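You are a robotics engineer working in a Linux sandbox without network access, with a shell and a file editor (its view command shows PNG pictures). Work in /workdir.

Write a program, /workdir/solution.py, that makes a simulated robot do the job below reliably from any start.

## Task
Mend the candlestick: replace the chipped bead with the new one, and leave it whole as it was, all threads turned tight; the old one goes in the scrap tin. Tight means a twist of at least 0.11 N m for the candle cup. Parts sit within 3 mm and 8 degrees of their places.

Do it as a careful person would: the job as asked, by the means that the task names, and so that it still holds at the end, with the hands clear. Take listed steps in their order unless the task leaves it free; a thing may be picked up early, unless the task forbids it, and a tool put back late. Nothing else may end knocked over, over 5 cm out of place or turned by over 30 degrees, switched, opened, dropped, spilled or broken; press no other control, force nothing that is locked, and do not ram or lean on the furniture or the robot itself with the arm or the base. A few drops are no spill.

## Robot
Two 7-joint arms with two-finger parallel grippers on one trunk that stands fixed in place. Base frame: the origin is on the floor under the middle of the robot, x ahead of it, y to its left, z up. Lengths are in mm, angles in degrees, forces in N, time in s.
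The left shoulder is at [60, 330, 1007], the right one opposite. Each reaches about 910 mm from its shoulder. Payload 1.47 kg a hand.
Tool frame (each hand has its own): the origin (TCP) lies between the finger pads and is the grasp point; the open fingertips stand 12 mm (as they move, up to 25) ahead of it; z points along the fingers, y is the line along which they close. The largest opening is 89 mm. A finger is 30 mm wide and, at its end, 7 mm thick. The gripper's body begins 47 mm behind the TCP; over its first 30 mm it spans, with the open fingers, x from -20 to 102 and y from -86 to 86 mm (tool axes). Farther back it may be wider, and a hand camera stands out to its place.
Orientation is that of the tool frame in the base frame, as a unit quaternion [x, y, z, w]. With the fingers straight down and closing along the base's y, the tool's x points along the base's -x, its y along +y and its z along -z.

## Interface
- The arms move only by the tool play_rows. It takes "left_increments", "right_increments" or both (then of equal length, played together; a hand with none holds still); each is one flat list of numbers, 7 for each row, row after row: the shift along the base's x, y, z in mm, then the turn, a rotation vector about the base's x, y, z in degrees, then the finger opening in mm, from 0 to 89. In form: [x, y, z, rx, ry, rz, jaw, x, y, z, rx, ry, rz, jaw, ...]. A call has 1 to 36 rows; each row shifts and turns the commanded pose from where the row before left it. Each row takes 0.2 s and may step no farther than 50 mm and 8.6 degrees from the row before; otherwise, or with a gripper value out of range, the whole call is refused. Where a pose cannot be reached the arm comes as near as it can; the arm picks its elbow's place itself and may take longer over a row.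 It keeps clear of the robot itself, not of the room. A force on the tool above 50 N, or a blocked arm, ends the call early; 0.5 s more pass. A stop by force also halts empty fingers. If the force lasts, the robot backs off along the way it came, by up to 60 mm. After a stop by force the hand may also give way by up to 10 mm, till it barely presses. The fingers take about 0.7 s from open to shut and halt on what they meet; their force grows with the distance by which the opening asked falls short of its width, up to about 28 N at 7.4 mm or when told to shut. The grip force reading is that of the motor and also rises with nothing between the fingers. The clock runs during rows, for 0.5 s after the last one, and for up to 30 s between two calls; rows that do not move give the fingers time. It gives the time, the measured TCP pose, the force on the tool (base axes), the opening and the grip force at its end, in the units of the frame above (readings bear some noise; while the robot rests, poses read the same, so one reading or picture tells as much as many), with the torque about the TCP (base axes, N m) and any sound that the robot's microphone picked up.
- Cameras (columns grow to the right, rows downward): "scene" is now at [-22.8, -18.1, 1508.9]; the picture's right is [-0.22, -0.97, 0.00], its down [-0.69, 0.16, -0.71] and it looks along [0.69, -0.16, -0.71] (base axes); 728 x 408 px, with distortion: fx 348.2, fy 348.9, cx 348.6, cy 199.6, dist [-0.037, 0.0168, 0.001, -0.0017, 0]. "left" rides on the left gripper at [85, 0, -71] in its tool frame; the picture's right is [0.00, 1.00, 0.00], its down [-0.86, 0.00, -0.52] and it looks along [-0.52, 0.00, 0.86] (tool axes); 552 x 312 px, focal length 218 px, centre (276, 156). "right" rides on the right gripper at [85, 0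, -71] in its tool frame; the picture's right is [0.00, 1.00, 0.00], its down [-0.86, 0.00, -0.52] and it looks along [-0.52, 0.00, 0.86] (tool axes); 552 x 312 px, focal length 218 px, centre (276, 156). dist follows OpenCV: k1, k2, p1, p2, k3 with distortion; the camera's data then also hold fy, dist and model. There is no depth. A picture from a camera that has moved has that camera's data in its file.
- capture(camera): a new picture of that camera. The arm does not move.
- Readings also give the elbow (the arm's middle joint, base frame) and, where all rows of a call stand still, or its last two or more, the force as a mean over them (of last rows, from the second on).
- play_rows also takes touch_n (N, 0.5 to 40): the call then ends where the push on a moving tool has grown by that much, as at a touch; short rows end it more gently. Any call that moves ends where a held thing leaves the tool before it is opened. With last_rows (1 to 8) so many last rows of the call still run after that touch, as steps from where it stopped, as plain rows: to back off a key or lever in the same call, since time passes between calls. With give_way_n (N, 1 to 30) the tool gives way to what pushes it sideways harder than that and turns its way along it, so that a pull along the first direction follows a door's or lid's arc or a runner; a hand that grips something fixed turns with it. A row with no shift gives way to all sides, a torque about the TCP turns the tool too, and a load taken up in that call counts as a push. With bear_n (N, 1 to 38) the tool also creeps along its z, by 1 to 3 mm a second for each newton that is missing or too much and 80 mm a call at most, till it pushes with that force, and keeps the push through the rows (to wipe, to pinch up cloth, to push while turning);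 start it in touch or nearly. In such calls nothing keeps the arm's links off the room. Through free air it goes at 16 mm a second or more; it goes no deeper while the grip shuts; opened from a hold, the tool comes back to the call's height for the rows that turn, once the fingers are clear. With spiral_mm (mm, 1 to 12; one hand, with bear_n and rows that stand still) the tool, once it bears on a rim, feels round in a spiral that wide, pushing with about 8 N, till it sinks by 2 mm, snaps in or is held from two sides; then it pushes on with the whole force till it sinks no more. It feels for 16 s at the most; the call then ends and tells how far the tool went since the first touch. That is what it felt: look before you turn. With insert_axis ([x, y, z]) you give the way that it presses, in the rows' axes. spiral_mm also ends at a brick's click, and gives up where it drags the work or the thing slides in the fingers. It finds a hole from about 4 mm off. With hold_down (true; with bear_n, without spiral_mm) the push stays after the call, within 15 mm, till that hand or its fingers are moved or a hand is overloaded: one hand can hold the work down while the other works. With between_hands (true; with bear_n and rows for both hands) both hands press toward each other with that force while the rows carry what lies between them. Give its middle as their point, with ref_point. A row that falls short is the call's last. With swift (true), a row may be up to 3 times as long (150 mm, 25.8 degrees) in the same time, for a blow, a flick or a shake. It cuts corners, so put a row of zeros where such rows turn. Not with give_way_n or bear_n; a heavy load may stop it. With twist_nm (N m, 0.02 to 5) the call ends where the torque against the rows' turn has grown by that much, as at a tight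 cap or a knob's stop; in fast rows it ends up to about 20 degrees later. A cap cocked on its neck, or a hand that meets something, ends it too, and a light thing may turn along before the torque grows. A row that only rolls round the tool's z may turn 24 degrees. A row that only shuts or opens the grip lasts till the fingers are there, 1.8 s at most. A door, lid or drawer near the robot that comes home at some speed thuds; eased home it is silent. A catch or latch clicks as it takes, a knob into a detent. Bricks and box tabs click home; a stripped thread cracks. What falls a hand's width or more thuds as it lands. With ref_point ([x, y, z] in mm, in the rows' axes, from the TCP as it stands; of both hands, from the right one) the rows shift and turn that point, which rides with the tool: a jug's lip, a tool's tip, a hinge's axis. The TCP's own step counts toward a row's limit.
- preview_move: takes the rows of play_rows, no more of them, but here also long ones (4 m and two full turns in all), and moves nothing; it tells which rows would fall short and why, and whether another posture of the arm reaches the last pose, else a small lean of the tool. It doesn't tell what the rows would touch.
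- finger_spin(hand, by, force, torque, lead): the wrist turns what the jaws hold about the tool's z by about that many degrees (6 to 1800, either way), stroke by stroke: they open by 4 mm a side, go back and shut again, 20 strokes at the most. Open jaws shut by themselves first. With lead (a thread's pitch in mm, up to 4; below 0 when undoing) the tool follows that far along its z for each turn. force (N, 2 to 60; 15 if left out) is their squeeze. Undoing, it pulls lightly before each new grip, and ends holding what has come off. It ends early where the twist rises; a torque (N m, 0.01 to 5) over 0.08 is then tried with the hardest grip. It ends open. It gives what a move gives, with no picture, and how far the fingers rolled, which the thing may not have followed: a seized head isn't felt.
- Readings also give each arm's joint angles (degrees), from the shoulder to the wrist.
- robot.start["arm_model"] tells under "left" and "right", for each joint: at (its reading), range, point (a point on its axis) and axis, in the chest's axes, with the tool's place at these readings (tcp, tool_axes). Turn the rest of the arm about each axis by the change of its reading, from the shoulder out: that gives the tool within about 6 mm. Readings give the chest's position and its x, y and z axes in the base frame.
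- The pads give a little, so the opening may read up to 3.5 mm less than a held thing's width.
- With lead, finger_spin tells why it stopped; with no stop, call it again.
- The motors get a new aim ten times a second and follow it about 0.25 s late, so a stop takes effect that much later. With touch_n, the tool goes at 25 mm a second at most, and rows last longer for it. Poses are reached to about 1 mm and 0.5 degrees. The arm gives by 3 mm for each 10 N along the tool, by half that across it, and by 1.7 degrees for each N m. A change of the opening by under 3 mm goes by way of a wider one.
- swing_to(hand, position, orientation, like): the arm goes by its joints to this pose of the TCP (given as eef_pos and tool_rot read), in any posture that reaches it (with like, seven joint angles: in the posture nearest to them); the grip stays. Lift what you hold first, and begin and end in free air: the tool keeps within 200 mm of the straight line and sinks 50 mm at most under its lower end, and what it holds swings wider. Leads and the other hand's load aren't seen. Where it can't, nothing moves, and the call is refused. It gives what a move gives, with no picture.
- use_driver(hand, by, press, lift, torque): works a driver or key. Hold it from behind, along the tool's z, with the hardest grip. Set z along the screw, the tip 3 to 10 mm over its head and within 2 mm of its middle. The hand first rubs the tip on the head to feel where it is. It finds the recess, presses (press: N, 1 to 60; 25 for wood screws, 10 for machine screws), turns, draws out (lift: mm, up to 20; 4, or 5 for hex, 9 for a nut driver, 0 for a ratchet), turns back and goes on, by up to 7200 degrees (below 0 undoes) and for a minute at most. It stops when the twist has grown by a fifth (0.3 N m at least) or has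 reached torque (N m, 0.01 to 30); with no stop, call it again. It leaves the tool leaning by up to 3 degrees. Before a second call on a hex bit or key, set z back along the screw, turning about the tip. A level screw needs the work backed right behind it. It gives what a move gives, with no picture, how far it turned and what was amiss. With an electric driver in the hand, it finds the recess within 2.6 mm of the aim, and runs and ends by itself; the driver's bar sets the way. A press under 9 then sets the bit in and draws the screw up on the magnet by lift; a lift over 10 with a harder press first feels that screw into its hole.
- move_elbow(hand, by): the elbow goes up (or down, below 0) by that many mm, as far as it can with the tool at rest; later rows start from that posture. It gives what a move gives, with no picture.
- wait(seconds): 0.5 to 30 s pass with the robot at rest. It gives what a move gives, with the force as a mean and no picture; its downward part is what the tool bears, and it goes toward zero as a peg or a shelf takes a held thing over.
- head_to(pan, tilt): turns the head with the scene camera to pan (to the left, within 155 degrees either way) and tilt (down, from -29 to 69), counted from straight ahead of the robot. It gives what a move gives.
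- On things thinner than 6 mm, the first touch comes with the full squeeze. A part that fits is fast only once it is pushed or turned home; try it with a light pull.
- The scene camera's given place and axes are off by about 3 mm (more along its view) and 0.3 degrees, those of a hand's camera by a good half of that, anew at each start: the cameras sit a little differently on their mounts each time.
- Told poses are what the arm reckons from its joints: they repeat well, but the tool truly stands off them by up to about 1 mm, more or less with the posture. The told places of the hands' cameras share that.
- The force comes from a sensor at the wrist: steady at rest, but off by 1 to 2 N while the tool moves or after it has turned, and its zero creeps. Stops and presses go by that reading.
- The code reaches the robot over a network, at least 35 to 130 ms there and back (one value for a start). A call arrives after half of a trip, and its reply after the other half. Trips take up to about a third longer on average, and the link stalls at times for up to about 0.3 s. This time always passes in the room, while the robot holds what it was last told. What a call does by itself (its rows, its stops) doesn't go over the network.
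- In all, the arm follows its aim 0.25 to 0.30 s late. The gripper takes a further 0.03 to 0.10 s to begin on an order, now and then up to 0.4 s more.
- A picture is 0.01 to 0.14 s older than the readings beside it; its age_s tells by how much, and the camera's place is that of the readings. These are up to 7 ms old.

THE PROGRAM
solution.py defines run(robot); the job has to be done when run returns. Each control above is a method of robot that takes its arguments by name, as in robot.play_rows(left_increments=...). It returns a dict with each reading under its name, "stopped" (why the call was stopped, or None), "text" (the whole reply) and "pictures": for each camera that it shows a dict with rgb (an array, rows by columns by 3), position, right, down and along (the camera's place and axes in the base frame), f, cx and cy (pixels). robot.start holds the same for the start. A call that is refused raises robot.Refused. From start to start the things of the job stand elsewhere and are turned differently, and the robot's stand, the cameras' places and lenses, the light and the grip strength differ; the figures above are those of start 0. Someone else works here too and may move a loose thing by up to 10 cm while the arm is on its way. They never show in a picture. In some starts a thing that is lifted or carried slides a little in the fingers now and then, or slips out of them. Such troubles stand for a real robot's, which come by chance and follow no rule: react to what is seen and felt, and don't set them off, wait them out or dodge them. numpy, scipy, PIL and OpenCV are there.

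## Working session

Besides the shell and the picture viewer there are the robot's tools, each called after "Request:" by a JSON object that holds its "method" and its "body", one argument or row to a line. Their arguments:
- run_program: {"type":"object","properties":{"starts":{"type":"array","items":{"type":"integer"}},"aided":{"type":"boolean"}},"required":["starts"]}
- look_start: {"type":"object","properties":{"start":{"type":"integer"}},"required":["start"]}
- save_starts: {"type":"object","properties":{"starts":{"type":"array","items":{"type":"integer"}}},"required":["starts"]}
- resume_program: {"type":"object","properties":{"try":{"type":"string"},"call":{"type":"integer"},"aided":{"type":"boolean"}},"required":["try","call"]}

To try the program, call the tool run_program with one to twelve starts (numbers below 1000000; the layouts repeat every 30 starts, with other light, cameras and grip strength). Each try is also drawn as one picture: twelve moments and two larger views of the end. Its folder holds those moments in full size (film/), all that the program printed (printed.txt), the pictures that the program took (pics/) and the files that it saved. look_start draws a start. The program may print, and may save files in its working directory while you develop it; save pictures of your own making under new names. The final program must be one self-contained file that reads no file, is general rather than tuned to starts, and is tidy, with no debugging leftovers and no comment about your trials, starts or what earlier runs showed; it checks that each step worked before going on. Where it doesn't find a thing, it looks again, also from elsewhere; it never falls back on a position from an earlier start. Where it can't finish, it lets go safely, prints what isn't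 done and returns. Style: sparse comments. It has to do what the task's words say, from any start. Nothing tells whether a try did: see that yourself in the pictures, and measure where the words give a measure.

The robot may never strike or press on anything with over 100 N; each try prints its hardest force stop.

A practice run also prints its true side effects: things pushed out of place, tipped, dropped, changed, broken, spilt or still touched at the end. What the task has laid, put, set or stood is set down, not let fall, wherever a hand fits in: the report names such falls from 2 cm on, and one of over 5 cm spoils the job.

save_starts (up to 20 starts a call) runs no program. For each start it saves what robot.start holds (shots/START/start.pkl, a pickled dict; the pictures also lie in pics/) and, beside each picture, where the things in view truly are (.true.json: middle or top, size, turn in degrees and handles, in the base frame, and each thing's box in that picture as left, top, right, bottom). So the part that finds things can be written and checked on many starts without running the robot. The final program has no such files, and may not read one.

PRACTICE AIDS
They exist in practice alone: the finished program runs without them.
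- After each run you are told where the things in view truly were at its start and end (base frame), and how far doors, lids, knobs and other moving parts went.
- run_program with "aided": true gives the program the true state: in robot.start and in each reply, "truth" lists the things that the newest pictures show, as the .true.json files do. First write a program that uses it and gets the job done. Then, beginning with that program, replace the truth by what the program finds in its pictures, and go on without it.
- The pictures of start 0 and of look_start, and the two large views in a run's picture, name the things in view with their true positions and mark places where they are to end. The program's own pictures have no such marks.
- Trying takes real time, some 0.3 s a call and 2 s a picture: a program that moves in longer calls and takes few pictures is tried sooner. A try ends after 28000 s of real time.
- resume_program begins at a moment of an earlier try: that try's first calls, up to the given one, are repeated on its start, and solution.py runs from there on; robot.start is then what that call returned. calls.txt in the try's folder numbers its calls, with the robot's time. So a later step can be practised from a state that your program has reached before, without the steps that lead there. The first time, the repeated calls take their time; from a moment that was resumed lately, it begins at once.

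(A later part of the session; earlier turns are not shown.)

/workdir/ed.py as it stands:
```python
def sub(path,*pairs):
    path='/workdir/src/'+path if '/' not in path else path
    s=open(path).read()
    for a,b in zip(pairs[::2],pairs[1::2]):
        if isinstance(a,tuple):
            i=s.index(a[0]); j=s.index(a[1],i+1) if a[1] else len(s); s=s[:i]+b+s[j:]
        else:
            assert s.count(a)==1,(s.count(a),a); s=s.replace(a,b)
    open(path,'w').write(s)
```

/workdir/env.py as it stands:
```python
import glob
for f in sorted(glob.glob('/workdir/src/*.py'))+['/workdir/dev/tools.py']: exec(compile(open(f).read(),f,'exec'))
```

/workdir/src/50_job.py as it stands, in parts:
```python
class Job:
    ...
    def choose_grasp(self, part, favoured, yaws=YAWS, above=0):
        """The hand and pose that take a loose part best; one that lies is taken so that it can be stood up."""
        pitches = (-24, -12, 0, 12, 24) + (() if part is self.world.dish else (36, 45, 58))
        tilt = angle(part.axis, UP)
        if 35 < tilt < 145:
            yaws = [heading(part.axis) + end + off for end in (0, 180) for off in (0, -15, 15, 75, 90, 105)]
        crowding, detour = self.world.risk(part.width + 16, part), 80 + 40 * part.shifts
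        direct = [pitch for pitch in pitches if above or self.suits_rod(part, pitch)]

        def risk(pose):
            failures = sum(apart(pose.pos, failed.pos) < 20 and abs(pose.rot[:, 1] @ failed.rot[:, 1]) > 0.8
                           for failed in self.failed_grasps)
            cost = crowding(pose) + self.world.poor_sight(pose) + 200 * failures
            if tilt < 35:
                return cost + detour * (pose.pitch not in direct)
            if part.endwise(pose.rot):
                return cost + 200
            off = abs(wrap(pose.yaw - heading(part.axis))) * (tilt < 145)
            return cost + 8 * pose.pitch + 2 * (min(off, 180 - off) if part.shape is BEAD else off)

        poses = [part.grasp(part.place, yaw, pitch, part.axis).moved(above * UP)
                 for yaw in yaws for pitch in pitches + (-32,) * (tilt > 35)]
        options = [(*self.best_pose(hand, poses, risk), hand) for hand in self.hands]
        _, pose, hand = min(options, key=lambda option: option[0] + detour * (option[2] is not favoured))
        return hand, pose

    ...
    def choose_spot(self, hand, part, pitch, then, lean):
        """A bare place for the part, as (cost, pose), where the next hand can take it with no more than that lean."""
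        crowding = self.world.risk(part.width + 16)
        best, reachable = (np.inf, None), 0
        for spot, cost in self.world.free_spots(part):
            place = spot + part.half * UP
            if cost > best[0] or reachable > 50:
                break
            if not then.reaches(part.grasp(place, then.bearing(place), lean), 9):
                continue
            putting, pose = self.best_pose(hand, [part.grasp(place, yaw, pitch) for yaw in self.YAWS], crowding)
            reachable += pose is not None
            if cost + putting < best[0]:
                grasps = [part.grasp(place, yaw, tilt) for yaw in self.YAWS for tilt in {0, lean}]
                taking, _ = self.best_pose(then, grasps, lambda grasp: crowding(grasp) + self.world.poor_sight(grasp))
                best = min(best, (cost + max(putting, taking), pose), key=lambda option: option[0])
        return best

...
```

```bash
cd /workdir; cat src/00_head.py src/30_robot.py src/40_world.py
```

```text
"""Replace the chipped bead of a candlestick and screw its candle cup back on."""
import copy

import cv2
import numpy as np
from scipy.spatial.transform import Rotation

TABLE = 760.0
ROD_TOP = TABLE + 159
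CARRY = TABLE + 215
PITCH = 1.0
UP = np.array([0.0, 0.0, 1.0])
SIDES = {"left": 1, "right": -1}

# Turned parts as convex pieces: (colour, [(radius, height over the part's origin), ...]).
BEAD = [("teal", [(11.3, -15), (16.5, -11), (19.2, -5.5), (19.8, 0), (19.2, 5.5), (16.5, 11), (11.3, 15)])]
DISH = [("brass", [(14, -7.5), (27.5, -1.3), (27.5, 7)])]
CUP = [("brass", [(8.5, -10), (12.7, -7), (12.7, 16)]),
       ("brass", [(14, 16), (14, 19)]),
       ("brass", [(8.5, -19), (8.5, -10)])]
FOOT = [("brass", [(52, 0), (52, 9.5), (13, 22)])]
LOWER_BEADS = [(None, [(10, 26), (19, 34), (20, 41), (19, 48), (10, 56)]),
               (None, [(15, 56), (18, 77), (18, 89), (15, 110)])]


def vec(*values):
    return np.array(values, float)


def norm(v):
    return float(np.linalg.norm(v))


def unit(v):
    return np.asarray(v, float) / max(norm(v), 1e-9)


def at_height(point, z):
    return vec(point[0], point[1], z)


def apart(a, b):
    return float(np.hypot(a[0] - b[0], a[1] - b[1]))


def angle(a, b):
    return float(np.degrees(np.arccos(np.clip(unit(a) @ unit(b), -1, 1))))


def turn(axis, degrees):
    return Rotation.from_rotvec(unit(axis) * degrees, degrees=True).as_matrix()


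def ramp(x, zero, one):
    return np.clip((x - zero) / (one - zero), 0, 1)


def raised(shape, height):
    return [(colour, [(r, z + height) for r, z in profile]) for colour, profile in shape]


def box(xs, ys, zs):
    return np.array([[x, y, z] for x in xs for y in ys for z in zs], float)


class Trouble(Exception):
    """A step did not work."""


class Pose:
    """A tool pose with a level closing line: the camera toward yaw, the fingers swung that way by pitch."""

    def __init__(self, pos, yaw, pitch=0.0):
        self.pos, self.yaw, self.pitch = np.array(pos, float), yaw, pitch
        (cy, cp), (sy, sp) = np.cos(np.radians([yaw, pitch])), np.sin(np.radians([yaw, pitch]))
        self.rot = vec([cy * cp, sy, cy * sp], [sy * cp, -cy, sy * sp], [sp, 0, -cp])

    def moved(self, shift):
        return Pose(self.pos + shift, self.yaw, self.pitch)

    def raised_to(self, z):
        return self.moved(max(z - self.pos[2], 0) * UP)


def heading(v):
    return float(np.degrees(np.arctan2(v[1], v[0])))


def wrap(degrees):
    return (degrees + 180) % 360 - 180


def tip_ahead(opening):
    return 25 - 13 * (max(opening - 6, 0) / 83) ** 2


def hand_boxes(opening):
    """Fingers, knuckles, body, wrist and camera as boxes in the tool frame."""
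    half = opening / 2
    boxes = [((-16, 16), sorted((s * half, s * (half + 8))), (-12, tip_ahead(opening))) for s in (1, -1)]
    boxes += [((-16, 16), sorted((s * half, s * (half + 17))), (-30, tip_ahead(opening) - 15)) for s in (1, -1)]
    boxes += [((-18, 18), sorted((s * half, s * (half + 42))), (-80, -30)) for s in (1, -1)]
    return boxes + [((-25, 35), (-55, 55), (-100, -47)), ((-45, 45), (-45, 45), (-260, -100)),
                    ((30, 102), (-24, 24), (-105, -47))]


def hand_points(opening):
    return np.vstack([box(*(np.linspace(low, high, int((high - low) / 14) + 2) for low, high in spans))
                      for spans in hand_boxes(opening)])


class Chain:
    """Kinematics of one arm in the base frame."""

    def __init__(self, model, chest, chest_axes):
        frame = np.array(chest_axes, float).T
        self.zero = np.array(model["at"], float)
        self.low, self.high = np.array(model["range"], float).T
        self.points = np.array(model["point"], float) @ frame.T + chest
        self.axes = np.array([unit(a) for a in model["axis"]]) @ frame.T
        self.tcp = frame @ model["tcp"] + chest
        self.rot = frame @ np.array(model["tool_axes"], float).T

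    def forward(self, joints):
        turns = Rotation.from_rotvec(self.axes * (joints - self.zero)[:, None], degrees=True).as_matrix()
        rot, shift, points, axes = np.eye(3), np.zeros(3), [], []
        for point, axis, step in zip(self.points, self.axes, turns):
            points.append(rot @ point + shift)
            axes.append(rot @ axis)
            shift, rot = shift + rot @ (point - step @ point), rot @ step
        return rot @ self.tcp + shift, rot @ self.rot, np.array(points), np.array(axes)

    def inverse(self, pos, rot, joints):
        """Joint angles for a pose with the elbow up and some room to every limit, or None."""
        joints, free = np.array(joints, float), [0, 1, 3, 4, 5, 6]
        for _ in range(40):
            now, now_rot, points, axes = self.forward(joints)
            miss = np.append(pos - now, 300 * Rotation.from_matrix(rot @ now_rot.T).as_rotvec())
            if norm(miss) < 1:
                return joints
            slopes = np.vstack([np.cross(axes, now - points).T, 300 * axes.T])[:, free]
            step = np.degrees(slopes.T @ np.linalg.solve(slopes @ slopes.T + 100 * np.eye(6), miss))
            joints[free] += step * min(1, 20 / np.abs(step).max())
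            joints = np.clip(joints, self.low + 12, self.high - 12)
        return None


class Hand:
    """One arm: its readings, its moves and the part that it holds."""

    STRETCH = 644
    STRAIGHT_ELBOW = 24

    def __init__(self, rig, side):
        self.rig, self.side, self.sign = rig, side, SIDES[side]
        self.chain = Chain(rig.state["arm_model"][side], np.array(rig.state["chest position"]), rig.state["chest axes"])
        self.shoulder = self.chain.points[0]
        self.rest = Pose(self.shoulder + [430, 0, 130], -90 * self.sign)
        self.camera = np.zeros(6)
        self.jaw = 89.0
        self.part = None
        self.misses = 0

    def read(self, name):
        return np.array(self.rig.state[f"{self.side}_{name}"], float)

    @property
    def pos(self):
        return self.read("eef_pos")

    @property
    def rot(self):
        return Rotation.from_quat(self.read("tool_rot")).as_matrix()

    @property
    def pose(self):
        rot = self.rot
        return Pose(self.pos, heading(rot[:, 1]) + 90, float(np.degrees(np.arctan2(rot[2, 0], -rot[2, 2]))))

    @property
    def width(self):
        return float(self.read("grip_width"))

    @property
    def level(self):
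        """The height for going across, with room for a load that slides."""
        return CARRY + (12 if self.part else 0)

    def bearing(self, pos):
        return heading(pos - self.shoulder)

    def roll(self, pose):
        """The pose's yaw counted from the middle of the wrist's range."""
        return wrap(pose.yaw - self.bearing(pose.pos))

    def stretch(self, pose):
        z = pose.rot[:, 2]
        out = pose.pos - 247 * z - self.shoulder
        return norm(out - 76 * unit(out - z * (out @ z)))

    def reaches(self, pose, margin):
        return max(self.stretch(pose), self.stretch(pose.moved(45 * UP))) < self.STRETCH - margin

    def posture(self, pose):
        seed = [-self.sign * self.bearing(pose.pos), 25, 0, 85, 0, 70 - pose.pitch, self.sign * self.roll(pose)]
        return self.chain.inverse(pose.pos, pose.rot, seed)

    def forearm(self, pose):
        """Points from elbow to wrist for a pose, or None where the arm cannot take it."""
        joints = self.posture(pose)
        if joints is None:
            return None
        elbow, wrist = self.chain.forward(joints)[2][[3, 5]]
        return np.linspace(elbow, wrist, 16) if wrist[2] > TABLE + 65 else None

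    def raise_elbow(self):
        if abs(self.read("joint angles")[2]) > 30:
            self.rig.call("move_elbow", hand=self.side, by=200)

    def bodies(self, own_camera):
        """Convex pieces of this arm that may hide something from a camera."""
        pos, rot = self.pos, self.rot
        pieces = [pos + box(*b) @ rot.T for b in hand_boxes(self.width)]
        if own_camera:
            return pieces[:6]
        points = self.chain.forward(self.read("joint angles"))[2]
        joints, cube = [points[1], points[3], points[5], pos - 250 * rot[:, 2]], box(*[(-55, 55)] * 3)
        return pieces + [np.vstack([a + cube, b + cube]) for a, b in zip(joints, joints[1:])]

    def past_load(self, view):
        """See how the held part sits, and give the view without it."""
        if not self.part:
            return view
        if abs(self.part.pitch) < 50:
            self.part.follow_slide(view, self.pos, self.rot)
        return view.without(self.part.shape, self.pos + self.rot @ self.part.held,
                            axes_about(self.rot @ self.part.held_axis))

    def within_reach(self, pose):
        inward = unit(at_height(self.shoulder - pose.pos, 0))
        for _ in range(6):
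            pose = pose.moved(max(self.stretch(pose) - self.STRETCH, 0) * inward)
        return pose

    def play(self, rows, **options):
        """Play rows of shifts and turns; tell whether something ended them early."""
        for first in range(0, len(rows), 36):
            flat = [float(v) for row in rows[first:first + 36] for v in (*row, self.jaw)]
            stopped = self.rig.call("play_rows", **{f"{self.side}_increments": flat}, **options)["stopped"]
            if self.part and self.width < self.part.width / 2:
                raise Trouble(f"the {self.lose().name} slipped out of the fingers")
            if stopped and ("blocked" in stopped or "limit" in stopped):
                raise Trouble(f"the {self.side} arm met something")
            if stopped:
                return True
        return False

    def between(self, start, goal, step):
        """Poses on the straight way to the goal, a row apart, with the wrist kept in its range."""
        shift, tilt = goal.pos - start.pos, goal.pitch - start.pitch
        spin = self.roll(goal) + self.bearing(goal.pos) - self.roll(start) - self.bearing(start.pos)
        count = int(np.ceil(max(norm(shift) / step, np.hypot(spin, tilt) / 7.5, 0.5)))
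        return [self.within_reach(Pose(start.pos + share * shift, start.yaw + share * spin, start.pitch + share * tilt))
                for share in np.arange(1, count) / count] + [goal]

    def swing(self, pose):
        """Go to a pose by the joints, ending with the elbow up."""
        joints = self.posture(pose)
        if joints is None:
            raise Trouble(f"the {self.side} arm finds no good posture")
        self.rig.call("swing_to", hand=self.side, position=pose.pos.tolist(),
                      orientation=Rotation.from_matrix(pose.rot).as_quat().tolist(), like=joints.tolist())

    def go(self, *goals, step=36):
        """Move through free air, first leaving a posture in which the arm cannot go on."""
        if self.pos[2] > CARRY - 10 and (self.misses > 1 or self.read("joint angles")[3] < self.STRAIGHT_ELBOW):
            self.swing(self.within_reach(self.pose.moved(40 * UP)))
        rows, last, rot = [], self.pose, self.rot
        for goal in goals:
            for pose in self.between(last, goal, step):
                rows.append([*(pose.pos - last.pos), *Rotation.from_matrix(pose.rot @ rot.T).as_rotvec(degrees=True)])
                last, rot = pose, pose.rot
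        self.play(rows)
        if norm(self.pos - last.pos) > 12 or angle(self.rot[:, 0], rot[:, 0]) > 6:
            self.misses += 1
            raise Trouble(f"the {self.side} hand did not get to its aim")
        self.misses = 0

    def spin(self, degrees, shift=(0, 0, 0), about=None, step=22, **options):
        """Roll the upright tool about the vertical through its fingers or through a point close by."""
        arm = np.zeros(3) if about is None else at_height(self.pos - about, 0)
        count = int(np.ceil(max(abs(degrees) / step, (norm(shift) + norm(arm * np.radians(degrees))) / 0.8, 0.5)))
        path = np.array([turn(UP, share * degrees) @ arm + share * np.array(shift)
                         for share in np.linspace(0, 1, count + 1)])
        return self.play([[*move, 0, 0, degrees / count] for move in np.diff(path, axis=0)], **options)

    def spin_to(self, roll, pos):
        if angle(self.rot[:, 2], -UP) > 1.2:
            self.go(Pose(pos, self.pose.yaw))
        self.spin(roll - self.roll(self.pose), pos - self.pos)

    def settle(self, pos):
        if apart(pos, self.pos) > 1 or abs(pos[2] - self.pos[2]) > 2:
            self.slide(pos - self.pos, 10)

    def slide(self, shift, step, **options):
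        count = int(np.ceil(max(norm(shift) / step, 0.5)))
        return self.play([[*np.divide(shift, count), 0, 0, 0]] * count, **options)

    def feel(self, z, step=1.5, push=3.0, **options):
        """Go up or down to a height; tell whether something resisted twice at the same place."""
        for again in range(6):
            before = self.pos[2]
            if not self.slide((z - before) * UP, step, touch_n=push, **options):
                return False
            if again and abs(self.pos[2] - before) < 1:
                break
            step = min(step, 2)
        return True

    def grip(self, opening):
        self.jaw = float(np.clip(opening, 0, 89))
        self.play([[0] * 6])

    def lose(self):
        part, self.part = self.part, None
        part.place, part.seen = at_height(self.pos, TABLE + part.half), False
        return part

    def release(self, gap=14):
        self.part = None
        self.grip(self.width + gap)


class Rig:
    """The robot with its newest readings."""

    def __init__(self, robot):
        self.robot, self.state = robot, dict(robot.start)
        self.hands = {side: Hand(self, side) for side in SIDES}

    def call(self, name, **arguments):
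        reply = getattr(self.robot, name)(**arguments)
        self.state.update(reply)
        return reply

    def view(self, camera, picture):
        bodies = [body for side, hand in self.hands.items() for body in hand.bodies(side == camera)]
        return View(picture, bodies, self.hands[camera].camera if camera in self.hands else np.zeros(6))

    def look(self, camera):
        return self.view(camera, self.call("capture", camera=camera)["pictures"][camera])


class Part:
    """A piece that comes off the rod: where it is, and how it sits in the fingers."""

    def __init__(self, name, shape, width, size, depth, seat, holes=None):
        self.name, self.shape, self.colour = name, shape, shape[0][0]
        self.width, self.size, self.depth, self.seat, self.holes = width, size, depth, seat, holes
        self.half = self.standing(UP)
        self.place, self.axis, self.seen, self.shifts = None, UP, True, 0
        self.held, self.held_axis = vec(0, 0, depth), -UP

    def standing(self, axis):
        """The height of its middle over its lowest point."""
        return max(r * norm(axis[:2]) - z * axis[2] for _, profile in self.shape for r, z in profile)

    @property
    def pitch(self):
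        """The pitch at which the hand holds it upright."""
        return 0.0 if self.held_axis[1] else wrap(heading([-self.held_axis[2], self.held_axis[0]]) - 60) + 60

    def endwise(self, rot):
        """Whether the fingers of a tool so turned close on its two ends."""
        return abs(self.axis @ rot[:, 1]) > 0.7

    def breadth(self, rot):
        return 2 * self.half if self.endwise(rot) else self.width

    def grasp(self, place, yaw, pitch=0.0, axis=UP):
        """The pose that takes it at a place with the fingertips clear of what it rests on."""
        along = Pose(place, yaw, pitch).rot[:, 2]
        tips = (tip_ahead(self.width) - self.depth) * -along[2] + 15 * norm(along[:2])
        in_tray = 3 < place[2] - self.standing(axis) - TABLE < 9 and self.standing(axis) > 12
        rise = max(tips + (8 if in_tray else 2.5) - self.standing(axis), 0)
        return Pose(place - self.depth * along + rise * UP, yaw, pitch)

    def holding(self, place, yaw, pitch=0.0):
        """The pose that holds it at a place."""
        return Pose(place - Pose(place, yaw, pitch).rot @ self.held, yaw, pitch)

    def follow_slide(self, view, pos, rot):
        """Note how far it has slid along its axis in the fingers: by its outline, or the cup by its dark mouth."""
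        place, frame = pos + rot @ self.held, axes_about(rot @ self.held_axis)
        if self.shape is CUP:
            slides = np.arange(-8, 32)
            mouth, rim = (view.sample(view.val, view.project(
                [place + revolve([(radius, self.half - slide)], 24) @ frame.T for slide in slides]))
                for radius in (9.5, 12.5))
            score, slide = max(zip(np.mean(ramp(mouth / (rim + 0.01), 0.9, 0.5), 1), slides))
        else:
            fits = [Fit([view], self.shape, place - slide * frame[:, 2], frame[:, 2], (0.3, 0.3, 10), frame=frame)
                    for slide in (0, 10, 20)]
            score, slide = max((fit.score, (place - fit.pos) @ frame[:, 2]) for fit in fits)
        if score > 0.5 and abs(slide) > 3:
            self.held = self.held - slide * self.held_axis

    def hole_shows(self, view, fit):
        """How plainly the dark hole is seen just where a fit with its axis upright puts it."""
        fit = Fit([view], self.shape, fit.pos, fit.axis, reach=5)
        offsets = box(range(-10, 11), range(-10, 11), (0,)).reshape(21, 21, 3)
        top = view.sample(view.val, view.project(fit.pos + fit.axis * self.holes[int(fit.axis[2] < 0)] + offsets))
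        offset, darkness = best_cell(1 - cv2.GaussianBlur(top, (0, 0), 1.8) / max(np.median(top), 0.01), offsets)
        return float(ramp(darkness, 0.25, 0.45) * ramp(norm(offset), 8, 1)) * (fit.score > 0.3)

    def lying(self, views, place):
        """The best of all ways in which it may lie near a place, as (score, fit)."""
        half_turns = 1 if self.shape is BEAD else 2
        axes = [UP, -UP][:half_turns] + [turn(UP, yaw)[:, 0] for yaw in range(0, 180 * half_turns, 30)]
        rated = []
        for axis in axes[:2] if self.shape is DISH else axes:
            tilt = 1 if axis[2] else 20
            fit = Fit(views, self.shape, at_height(place, TABLE + self.standing(axis)), axis,
                      (20, 20, 1.5), (tilt, tilt), reach=10)
            trust = 0.7 + np.mean([self.hole_shows(view, fit) for view in views]) if self.holes and axis[2] else 1
            rated.append((trust * fit.score, fit))
        return max(rated, key=lambda pair: pair[0])


class World:
    """What is known of the bench and the things on it."""

    def __init__(self):
        self.bench = Bench()
        self.old = Part("chipped bead", BEAD, width=39, size=38, depth=12, seat=125, holes=(14, -14))
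        self.new = Part("new bead", BEAD, width=39, size=38, depth=12, seat=125, holes=(14, -14))
        self.dish = Part("drip dish", DISH, width=55, size=52, depth=16, seat=147.5, holes=(2.5, -7.5))
        self.cup = Part("candle cup", CUP, width=26.5, size=32, depth=16, seat=169)
        self.parts = [self.old, self.new, self.dish, self.cup]
        self.fitted = [self.old, self.dish, self.cup]
        self.stick = self.tin = None
        self.lean, self.tin_yaw = UP, 0.0

    def on_rod(self, z):
        return self.stick + (z - TABLE) * self.lean

    def loose(self, besides=None):
        return [part for part in self.parts if part.place is not None and part is not besides]

    def stack(self, *marked):
        """The candlestick's shape, with the outline of the foot and of the marked parts to be fitted."""
        shape = FOOT + LOWER_BEADS
        for part in self.fitted:
            shape = shape + [(colour if part in marked else None, profile)
                             for colour, profile in raised(part.shape, part.seat)]
        return shape

    def off_tin(self, points):
        """How far points lie outside the tin's wall."""
        return np.max(np.abs((points - self.tin) @ turn(UP, self.tin_yaw))[..., :2] - (54, 44), -1)

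    def in_tin(self, place):
        return bool(self.off_tin(place) < -12)

    def unblocked(self, view, part):
        """The view without what may hide a loose part or blend with it."""
        view = view.without(self.stack()[part.colour != "brass":], self.stick)
        if apart(view.pos, self.tin) < apart(view.pos, part.place) and not self.in_tin(part.place):
            view.hide(self.tin + box((-55, 55), (-45, 45), (0, 28)) @ turn(UP, self.tin_yaw).T)
        return view

    def poor_sight(self, pose):
        """A cost for having the candlestick or the tin in line with what the camera sees under the fingers."""
        along, across, _ = (self.stick - pose.pos) @ turn(UP, pose.yaw)
        over_tin = self.off_tin(pose.pos + 35 * turn(UP, pose.yaw)[:, 0]) < 0
        return 100 * float(ramp(abs(across), 70, 40) * ramp(abs(along - 10), 110, 90) + over_tin)

    def on_foot(self, part, views):
        """Places at which the part's outline juts out from the candlestick's foot."""
        views = [view.without(self.stack(), self.stick) for view in views]
        fits = [Fit(views, part.shape, self.stick + 50 * way + (part.half + 9) * UP, unit(UP + 0.25 * way))
                for way in revolve([(1, 0)], 12)]
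        return [fit.pos for fit in sorted(fits, key=lambda fit: -fit.score) if fit.score > 0.5]

    def sightings(self, part, views):
        """Places where a loose part may lie, the likeliest first."""
        found = []
        near, radius = (self.stick, 480) if part.place is None else (part.place, 330)
        for view in views:
            for place, size, plain in blobs(view.without(self.stack(), self.stick), part.colour, TABLE + part.half):
                likeness = ramp(abs(np.log(size / part.size)), 0.45, 0.12) * ramp(plain, -0.1, 0.7)
                if (likeness > 0.1 and apart(place, near) < radius and place[0] > self.bench.edge - 20
                        and self.bench.room(place) > 10
                        and all(apart(place, other.place) > 25 for other in self.loose(part))):
                    was_bare = self.bench.bound[cell_of(place)] == 0
                    found.append((place, likeness * (3 if was_bare else 1)))
        scores = [(likeness + sum(vote for other, vote in found if apart(place, other) < 20))
                  / (1 + (apart(place, near) / 250) ** 2) for place, likeness in found]
        places = []
        for index in np.argsort(scores)[::-1]:
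            if all(apart(found[index][0], place) > 25 for place in places):
                places.append(found[index][0])
        return places

    def heights(self, besides=None):
        """Height maps of the known things and of whatever else may stand on the bench."""
        known, other = np.float32(28) * (np.abs(self.off_tin(GRID) + 2) < 4), self.bench.heights()
        top = 188 if self.cup in self.fitted else 159
        things = [(self.stick, 53, 20), (self.stick, 29, top), (self.tin, 66, 0)]
        things += [(part.place, part.width / 2, 0 if part is besides else 2 * part.half) for part in self.loose()]
        for place, radius, height in things:
            distance = grid_distance(place)
            other[distance < radius + 22] = 0
            known[(distance < radius) & (known < height)] = height
        return known, cv2.morphologyEx(other, cv2.MORPH_OPEN, disc(2))

    def risk(self, opening, besides=None):
        """A function that rates how closely the hand at a pose crowds the things around it."""
        known, other = self.heights(besides)
        maps = [(weight * trust, cv2.dilate(heights, disc(margin / GRID_STEP)))
                for heights, trust in ((known, 8), (other, 1)) for margin, weight in ((5, 1), (18, 0.3), (35, 0.08))]
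        maps.append((25, cv2.dilate(known, disc(1))))
        local = hand_points(opening)

        def rate(pose):
            points = pose.pos + local @ pose.rot.T
            cells, levels = cell_of(points), points[:, 2] - TABLE
            return sum(weight * max(float(np.max(heights[cells] - levels)), 0) for weight, heights in maps)
        return rate

    def clear_level(self, poses, opening, level):
        """The height at which the hand and its load pass over everything under these poses."""
        heights = cv2.dilate(self.heights()[1], disc(15 / GRID_STEP))
        local = np.vstack([hand_points(opening), box((-28, 28), (-28, 28), (36,))])
        for pose in poses:
            points = local @ pose.rot.T
            level = max(level, float(np.max(heights[cell_of(pose.pos + points)] - points[:, 2])) + TABLE + 10)
        return level

    def free_spots(self, part):
        """Bare places on the bench with room for a part, the handiest first."""
        known, other = self.heights(part)
        bare = (known + other == 0) & (self.off_tin(GRID) > 10) & (GRID[..., 0] > self.bench.edge + 15)
        room = cv2.distanceTransform(bare.astype(np.uint8), cv2.DIST_L2, 5) * GRID_STEP
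        away = grid_distance(self.stick)
        cost = (np.abs(away - 135) + 4 * np.maximum(65 - room, 0)
                + np.maximum(self.bench.edge + 130 - GRID[..., 0], 0))
        cost[(room < part.width / 2 + 10) | (away < 90)] = np.inf
        cost, places = cost[::5, ::5].ravel(), GRID[::5, ::5].reshape(-1, 3)
        return [(places[i], float(cost[i])) for i in np.argsort(cost) if np.isfinite(cost[i])]
```

```bash
cd /workdir; cat t8.py; cat build.sh; cat sm.py; cat tl.sh; cat dev/trace.py; nproc
```

```text
# planner-only dry run: count the shifts needed for parts at random places
exec(open('env.py').read())
import pickle,glob,sys,re,time,multiprocessing as mp
np.set_printoptions(precision=0,suppress=True)
class Fake:
    def __init__(s,st): s.start=st
def load(run):
    st=pickle.load(open(run+'/start.pkl','rb')); job=Job(Fake(st)); w=job.world
    log=open(run+'/log.txt').read()
    first=int(re.search(r'> take_off.*?\n(\d+) ',log,re.S).group(1))
    for f in sorted(glob.glob(run+'/p[0-9]*.pkl')):
        if int(f[-7:-4])>first+3: break
        d=pickle.load(open(f,'rb')); job.rig.state.update(d); w.bench.add(job.rig.view(d['camera'],d['pic']))
        if w.bench.edge==0: w.bench.find_edge()
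    num=lambda s:[float(x) for x in re.findall(r'-?\d+\.?\d*',s)]
    w.stick=vec(*num(re.search(r'> find_tin \[[a-z ]*\] (\[.*?\])',log).group(1)))
    t=num(re.search(r'tin \(array\((.*)',log).group(1)); w.tin,w.tin_yaw=vec(*t[:3]),t[3]
    w.new.place=vec(*num(re.search(r'< sightings \[(\[.*?\])',log).group(1)))
    job.main=min(job.hands,key=lambda h:apart(h.shoulder,w.stick))
    return job
def hold(job,hand,part,pose):
    part.held=vec(0,0,part.depth); part.held_axis=unit(UP@pose.rot*(1,0,1)); hand.part,part.place=part,None
def sim(run):
    job=load(run); w=job.world; out=[]; rng=np.random.default_rng(int(run.split("start")[1])); trail=[]
    job.hover=lambda *a,**k:None
    def set_down(hand,pose,floor,above):
        p=hand.part; p.place=at_height(pose.pos+pose.rot@p.held,TABLE+p.half); hand.part=None; trail.append(f'->{p.place[:2]}')
    job.set_down=set_down
    def pick(part,fav):
        hand,pose=job.choose_grasp(part,fav)
        if pose is None: raise Trouble('reach')
        c=w.risk(part.width+16,part)(pose)
        trail.append(f'{hand.side[0]}{pose.pitch}c{c:.0f}'); hold(job,hand,part,pose); return hand
    job.pick=pick; t0=time.process_time()
    for part in (w.cup,w.dish):
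        c=job.choose_spot(job.main,part,0,job.main,0)[0]
        pitch=20 if part is w.dish and c>250 else 0
        w.fitted.pop(); hold(job,job.main,part,Pose(w.stick,0,pitch)); trail.append(f'{c:.0f}'); job.park(job.main)
    w.fitted.pop(); w.old.place=w.tin+19*UP
    out.append(f'{run[5:]} {w.stick[:2]} '+' '.join(trail)+f' cpu {time.process_time()-t0:.1f}'); counts=[]
    for part in (w.new,w.dish,w.cup):
        home,s0=part.place,part.shifts; counts.append('')
        for k in range(16):
            for _ in range(200):
                p=home+(k>0)*rng.uniform(40,100)*turn(UP,rng.uniform(0,360))[:,0]
                part.place=p; kn,ot=w.heights(part)
                if k==0 or (not (kn+w.bench.heights()*(grid_distance(home)>50))[grid_distance(p)<part.width/2+4].any() and w.off_tin(p)>20 and p[0]>w.bench.edge+10): break
            part.shifts=s0; trail.clear(); n=0
            try:
                while n<6 and not job.take(part): n+=1
            except Trouble as e: n=9; trail.append(str(e))
            for h in job.hands: h.part=None
            counts[-1]+=str(n)
            if n>1: out.append(f'    {part.name} {p[:2]} '+' '.join(trail))
        part.place=None; w.fitted.append(part)
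    out[0]+=' '+' '.join(counts)
    return '\n'.join(out)
if __name__=='__main__':
    runs={}
    for r in sorted(glob.glob('runs/01[6-9]*')+glob.glob('runs/02*')):
        if glob.glob(r+'/log.txt'): runs[int(r.split('start')[1])%30]=r
    with mp.Pool(8) as p:
        for s in p.imap(sim,[runs[k] for k in sorted(runs)]): print(s,flush=True)
cd /workdir; cat src/*.py $@ dev/trace.py > solution.py; python -m py_compile solution.py
"""sm.py RUNPREFIX : one-paragraph summary per try"""
import sys,glob,re
for d in sorted(glob.glob(f'/workdir/runs/{sys.argv[1]}*'),key=lambda s:int(s.split('start')[-1])):
    L=open(d+'/log.txt').read().split('\n'); out=[]; dabs=[]; tw=[]; rim=''; cur=''
    for l in L:
        if l.startswith('> '):
            cur=l.split()[1] if l.split()[1] in('find_rod','inspect','tighten','pick','take_off') else cur
            if l.startswith('> find_rod'): dabs.append([l.split()[3][0],0])
        if re.search(r'-1[09]\.5? 0\. ?\] j0 touch=4',l) and dabs: dabs[-1][1]+=1
        m=re.search(r'-80\. ?\] j0 bear.*?stopped in row (\d+)',l)
        if m: tw.append(m.group(1))
        elif re.search(r'-80\. ?\] j0 bear',l): tw.append('x')
        if cur=='inspect' and 'TOUCH' in l: rim=re.search(r'-> \[\S+ \S+ (\S+)\]',l).group(1)
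        n=l.split()[0] if l else ''
        for m in re.finditer(r'JUMP\(.*?\) <.*?>',l): out.append(f'#{n} '+m.group(0))
        if 'REFUSED' in l or 'Traceback' in l or 'out of reach' in l or 'leant' in l or 'move_' in l: out.append(f'#{n} '+l[-110:])
    print(d.split('/')[-1],'dabs',' '.join(f'{a}{b}' for a,b in dabs),'| twist rows',','.join(tw),'| rim',rim)
    for o in out[:int(sys.argv[2]) if len(sys.argv)>2 else 6]: print('     ',o)
# tl.sh run from-pattern [n] [width]
awk "/$2/{f=1} f" runs/$1/log.txt | grep -v "^> respot\|^< respot\|captu\|^> travel\|reach_stick\|> choose\|> take \|> grip_cup\|> threaded" | head -${3:-30} | sed 's/ax\[  0.   0. 100.\] //; s/ play_//' | cut -c1-${4:-190}


# ---- development tracer (not part of the final program)
import pickle, time, traceback
np.set_printoptions(precision=1, suppress=True, linewidth=250)
def LOG(*a):
    with open('log.txt', 'a') as f: print(*a, file=f)
NAMES = {'candlestick foot': 'foot', 'candle cup': 'cup', 'brass drip dish': 'dish', 'chipped bead': 'old', 'new bead': 'new', 'scrap tin': 'tin'}
class Traced:
    def __init__(s, robot):
        s.robot, s.start, s.Refused, s.n, s.seen = robot, robot.start, robot.Refused, 0, {}
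        s.state = dict(robot.start); s.held = None
        for t in robot.start.get('truth') or []:
            if t['name'] in NAMES: s.seen[t['name']] = (*map(int, t['centre']), int(t.get('yaw', 0)), int(t['tilt']))
        pickle.dump(dict(robot.start), open('start.pkl', 'wb'))
    def __getattr__(s, name):
        def f(**k):
            try: r = getattr(s.robot, name)(**k)
            except s.Refused as e:
                LOG('   REFUSED', name, e); raise
            s.n += 1; s.state.update(r)
            h = k.get('hand') or next((x for x in SIDES if x + '_increments' in k), None)
            line = f"  {s.n} {s.state['time']} {name[:5]}"
            if name == 'capture':
                line += ' ' + k['camera']
                pickle.dump({**{a: b for a, b in s.state.items() if a not in ('pictures', 'arm_model')}, 'camera': k['camera'], 'pic': r['pictures'][k['camera']]}, open(f'p{s.n:03d}.pkl', 'wb'))
            elif h and h + '_eef_pos' in r:
                rows = np.reshape(k.get(h + '_increments', [0] * 7), (-1, 7))
                e = Rotation.from_matrix(Rotation.from_quat(r[h + '_tool_rot']).as_matrix() @ np.diag([1., -1, -1])).as_euler('ZYX', degrees=True)
                line += f" {h[0]} n{len(rows)} d{rows.sum(0)[[0, 1, 2, 5]]} j{rows[-1, 6]:.0f} " + ' '.join(f'{a[:5]}={b}' for a, b in k.items() if not isinstance(b, (list, str)))
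                line += f" -> {r[h + '_eef_pos']} {e} F{r[h + '_wrist_force']} T{r[h + '_ft_torque'][2]} w{r[h + '_grip_width']}"
            extra = [l[:200] for l in r['text'].split('\n') if not l.startswith(('left_', 'right_', 'left joints', 'right joints', 'chest', 'head', 'time', 'pictures'))]
            if name != 'capture' and extra: line += ' !' + ' '.join('TOUCH' + l[14:17] if 'force on the tool changed' in l else l for l in extra)
            for t in r.get('truth') or []:
                if t['name'] in NAMES:
                    v = (*map(int, t['centre']), int(t.get('yaw', 0)), int(t['tilt']))
                    if s.seen.get(t['name']) != v:
                        o = s.seen.get(t['name'])
                        if o and apart(o, v) > 8 and min(norm(np.array(v[:3]) - s.state[x + '_eef_pos']) for x in SIDES) > 40: line += f" JUMP{o}"
                        s.seen[t['name']] = v; line += f" <{NAMES[t['name']]} {' '.join(map(str, v))}>"
            if h and h + '_eef_pos' in r:
                p, R = np.array(r[h + '_eef_pos']), Rotation.from_quat(r[h + '_tool_rot']).as_matrix()
                held = name == 'play_rows' and rows[-1, 6] == 0 and r[h + '_grip_width'] > 10
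                near = sorted((norm(np.array(t['centre']) - p - 14 * R[:, 2]), i) for i, t in enumerate(r.get('truth') or []) if t['name'] in NAMES and 'tin' not in t['name'])
                if held and near and near[0][0] < 22:
                    t = r['truth'][near[0][1]]; v = np.append((np.array(t['centre']) - p) @ R, abs(t['tilt'] - angle(R[:, 2], -UP)))
                    if s.held is None: s.held = v; line += f' HELD{v}'
                    elif np.abs(v - s.held).max() > 2.2: line += f' SLID {NAMES[t["name"]]} {s.held}->{v}'; s.held = v
                elif not held: s.held = None
            LOG(' '.join(line.replace(',', '').replace('[ ', '[').split()))
            return r
        return f
def _brief(v):
    if isinstance(v, Pose): return f'Pose({v.pos} {v.yaw:.0f} {v.pitch:.0f})'
    if isinstance(v, Fit): return f'Fit({v.pos} ax{100 * v.axis} s{v.score:.2f})'
    if isinstance(v, (list, tuple)): return '[' + ' '.join(_brief(x) for x in v[:5]) + ']'
    if isinstance(v, float): return f'{v:.2f}'
    if isinstance(v, View): return 'view'
    if callable(v): return getattr(v, '__name__', 'f')
    return str(getattr(v, 'name', getattr(v, 'side', v)))
def _wrap(cls, name):
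    inner = getattr(cls, name)
    def f(self, *a, **k):
        LOG('>', name, *map(_brief, a)); t = time.process_time()
        try: r = inner(self, *a, **k)
        except Exception as e:
            LOG('<', name, 'RAISED', repr(e)); raise
        if r is not None: LOG('<', name, _brief(r), f'cpu {time.process_time() - t:.1f}')
        return r
    f.__name__ = name
    setattr(cls, name, f)
for _n, _f in list(vars(Job).items()):
    if type(_f).__name__ == 'function' and not _n.startswith('_') and _n not in ('look', 'best_pose', 'hover', 'rod_pose', 'suits_rod', 'head_views', 'wider_views', 'advance', 'clasp', 'other', 'tin_pose'): _wrap(Job, _n)
_wrap(World, 'sightings')
_ft = find_tin
def find_tin(*a):
    r = _ft(*a); LOG('   tin', r); return r
_fit = Fit.__init__
def _f2(self, views, *a, **k):
    _fit(self, views, *a, **k)
    if not getattr(Fit, 'quiet', False): LOG('   fit', len(views), _brief(self), np.round(views[0].mount, 2).tolist() if self.calibrate else '')
Fit.__init__ = _f2
_run = run
def run(robot):
    try: _run(Traced(robot))
    except Exception:
        LOG(traceback.format_exc()); print('CRASH', traceback.format_exc()[-600:])
2
```

```bash
cd /workdir; cat > _e.py <<'E'
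from ed import sub
sub('50_job.py',
"80 + 40 * part.shifts","80 + 60 * part.shifts",
"""        crowding = self.world.risk(part.width + 16)
        best, reachable = (np.inf, None), 0
""","""        crowding, stress = self.world.risk(part.width + 16), 1 if then is hand else 1.5
        best, reachable = (np.inf, None), 0
""",
"reachable > 50","reachable > 60",
"(cost + max(putting, taking), pose)","(cost + max(putting, stress * taking), pose)")
E
python _e.py; sh build.sh; cat env.py; (time OMP_NUM_THREADS=1 timeout 560 python t8.py) 2>&1 | cut -c1-200
```

```text
import glob
for f in sorted(glob.glob('/workdir/src/*.py'))+['/workdir/dev/tools.py']: exec(compile(open(f).read(),f,'exec'))
029_start150 [692. -60.] 65 ->[ 750. -188.] 112 ->[625.  38.] cpu 0.9 0011010011010001 0000000000000000 0111110101111010
022_start61 [532. 175.] 4 ->[638. 262.] 62 ->[712. 238.] cpu 0.5 0000000000000000 0000000000000000 0000000000000000
023_start62 [662. 150.] 0 ->[588.  38.] 4 ->[662.  12.] cpu 0.5 0000000000000000 0000000000000000 0000000000000000
023_start63 [635.  78.] 3 ->[738. 162.] 60 ->[662. -50.] cpu 0.9 0000000000000000 0000100000000000 0111110001010010
029_start124 [622. -48.] 0 ->[625.  88.] 1 ->[ 725. -138.] cpu 0.5 0000000000000000 0000000000000000 0001101101110100
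029_start125 [625.  48.] 32 ->[700. 162.] 88 ->[762. 212.] cpu 0.7 0000000000000000 0000000000000000 0001000100001001
029_start126 [685. 150.] 153 ->[700.  50.] 349 ->[812. 225.] cpu 1.0 0009000000990900 0000000000000009 0110111111111100
    new bead [924.  34.] reach
    new bead [899.  52.] reach
    new bead [925.  25.] reach
    new bead [895.  28.] reach
    drip dish [905. 253.] reach
029_start127 [542.  28.] 0 ->[675.   0.] 1 ->[638. 125.] cpu 0.5 0000000000000000 0000000000000000 0101100001011010
029_start128 [598.  65.] 1 ->[712. 138.] 24 ->[675. -25.] cpu 0.5 0000000000000000 0000000000000000 0010101101100010
029_start129 [595. 182.] 1 ->[712. 250.] 9 ->[688.  75.] cpu 0.5 0000000000000000 0000000000000000 0001001110001010
026_start70 [645.  98.] 80 ->[750. 188.] 234 ->[688.  12.] cpu 2.0 0000000000000000 0000000000010100 0111100111111111
025_start101 [505.  98.] 1 ->[638. 125.] 1 ->[600.   0.] cpu 0.5 0000000000000000 0000000000000000 0000000000000100
025_start102 [568. 110.] 1 ->[662.  12.] 3 ->[675. 188.] cpu 0.5 0000000000000000 0000000000000000 0000010010101001
025_start103 [540.  20.] 0 ->[675.  25.] 45 ->[675. 138.] cpu 0.7 0000000000000000 0000000000000000 0001101001110110
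025_start104 [525.  88.] 0 ->[638. 162.] 27 ->[650.   0.] cpu 0.4 0000000000000000 0000000000000000 0000000000000000
025_start105 [598.  90.] 1 ->[638. -38.] 6 ->[700. 175.] cpu 0.5 0000000000000000 0000000000000000 0011001010111010
025_start106 [670. 202.] 43 ->[725. 100.] 65 ->[762. 262.] cpu 0.8 0000000000000000 0000000000000000 0110111110101111
025_start107 [538. 102.] 1 ->[662.  50.] 1 ->[650. 175.] cpu 0.5 0000000000000000 0000000000000000 0010000000010000
025_start108 [685. -58.] 1 ->[625.  62.] 23 ->[562.   0.] cpu 0.6 0000000000000000 0000000000000000 0010001000011000
026_start79 [632.  40.] 1 ->[725. 138.] 84 ->[675. 188.] cpu 2.0 0000000000000000 0000000000000000 0011010111010010
025_start110 [592. -32.] 1 ->[ 700. -112.] 70 ->[ 712. -188.] cpu 0.6 0001000000000000 0000000000000000 0000111000000011
026_start81 [608. 235.] 0 ->[712. 150.] 0 ->[612. 100.] cpu 0.5 0000000000000000 0000000000000000 0001000110101110
026_start82 [540. -48.] 0 ->[675. -50.] 4 ->[ 650. -125.] cpu 0.6 0000000000000000 0000000000000000 0100101010000001
029_start143 [662.  -8.] 15 ->[ 738. -138.] 109 ->[ 738. -238.] cpu 1.0 1111111111011111 0000000000000000 0100110001111011
020_start24 [580.  12.] 3 ->[700.  75.] 105 ->[662. 125.] cpu 1.9 0000000000000000 0000000000000000 0010011100110111
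021_start25 [645.  52.] 23 ->[688. 175.] 118 ->[750. 238.] cpu 1.0 0000000000000000 0000000000000000 0000000001100000
021_start26 [612.  40.] 27 ->[675. 150.] 78 ->[638. -88.] cpu 0.5 0000000000000000 0000000000000000 0000010001000000
029_start147 [608. -28.] 0 ->[ 712. -112.] 69 ->[ 725. -188.] cpu 0.7 0100000000100001 0000000000000000 0000100011000001
021_start28 [610. 198.] 1 ->[688.  88.] 2 ->[712. 288.] cpu 0.5 0000000000000000 0000000000000000 0100111101010010
016_start29 [675. -80.] 2 ->[638.  50.] 5 ->[ 662. -212.] cpu 0.6 0000000000000000 0000000000000000 0000010111110101

real	5m7.122s
user	9m54.857s
sys	0m1.525s
```

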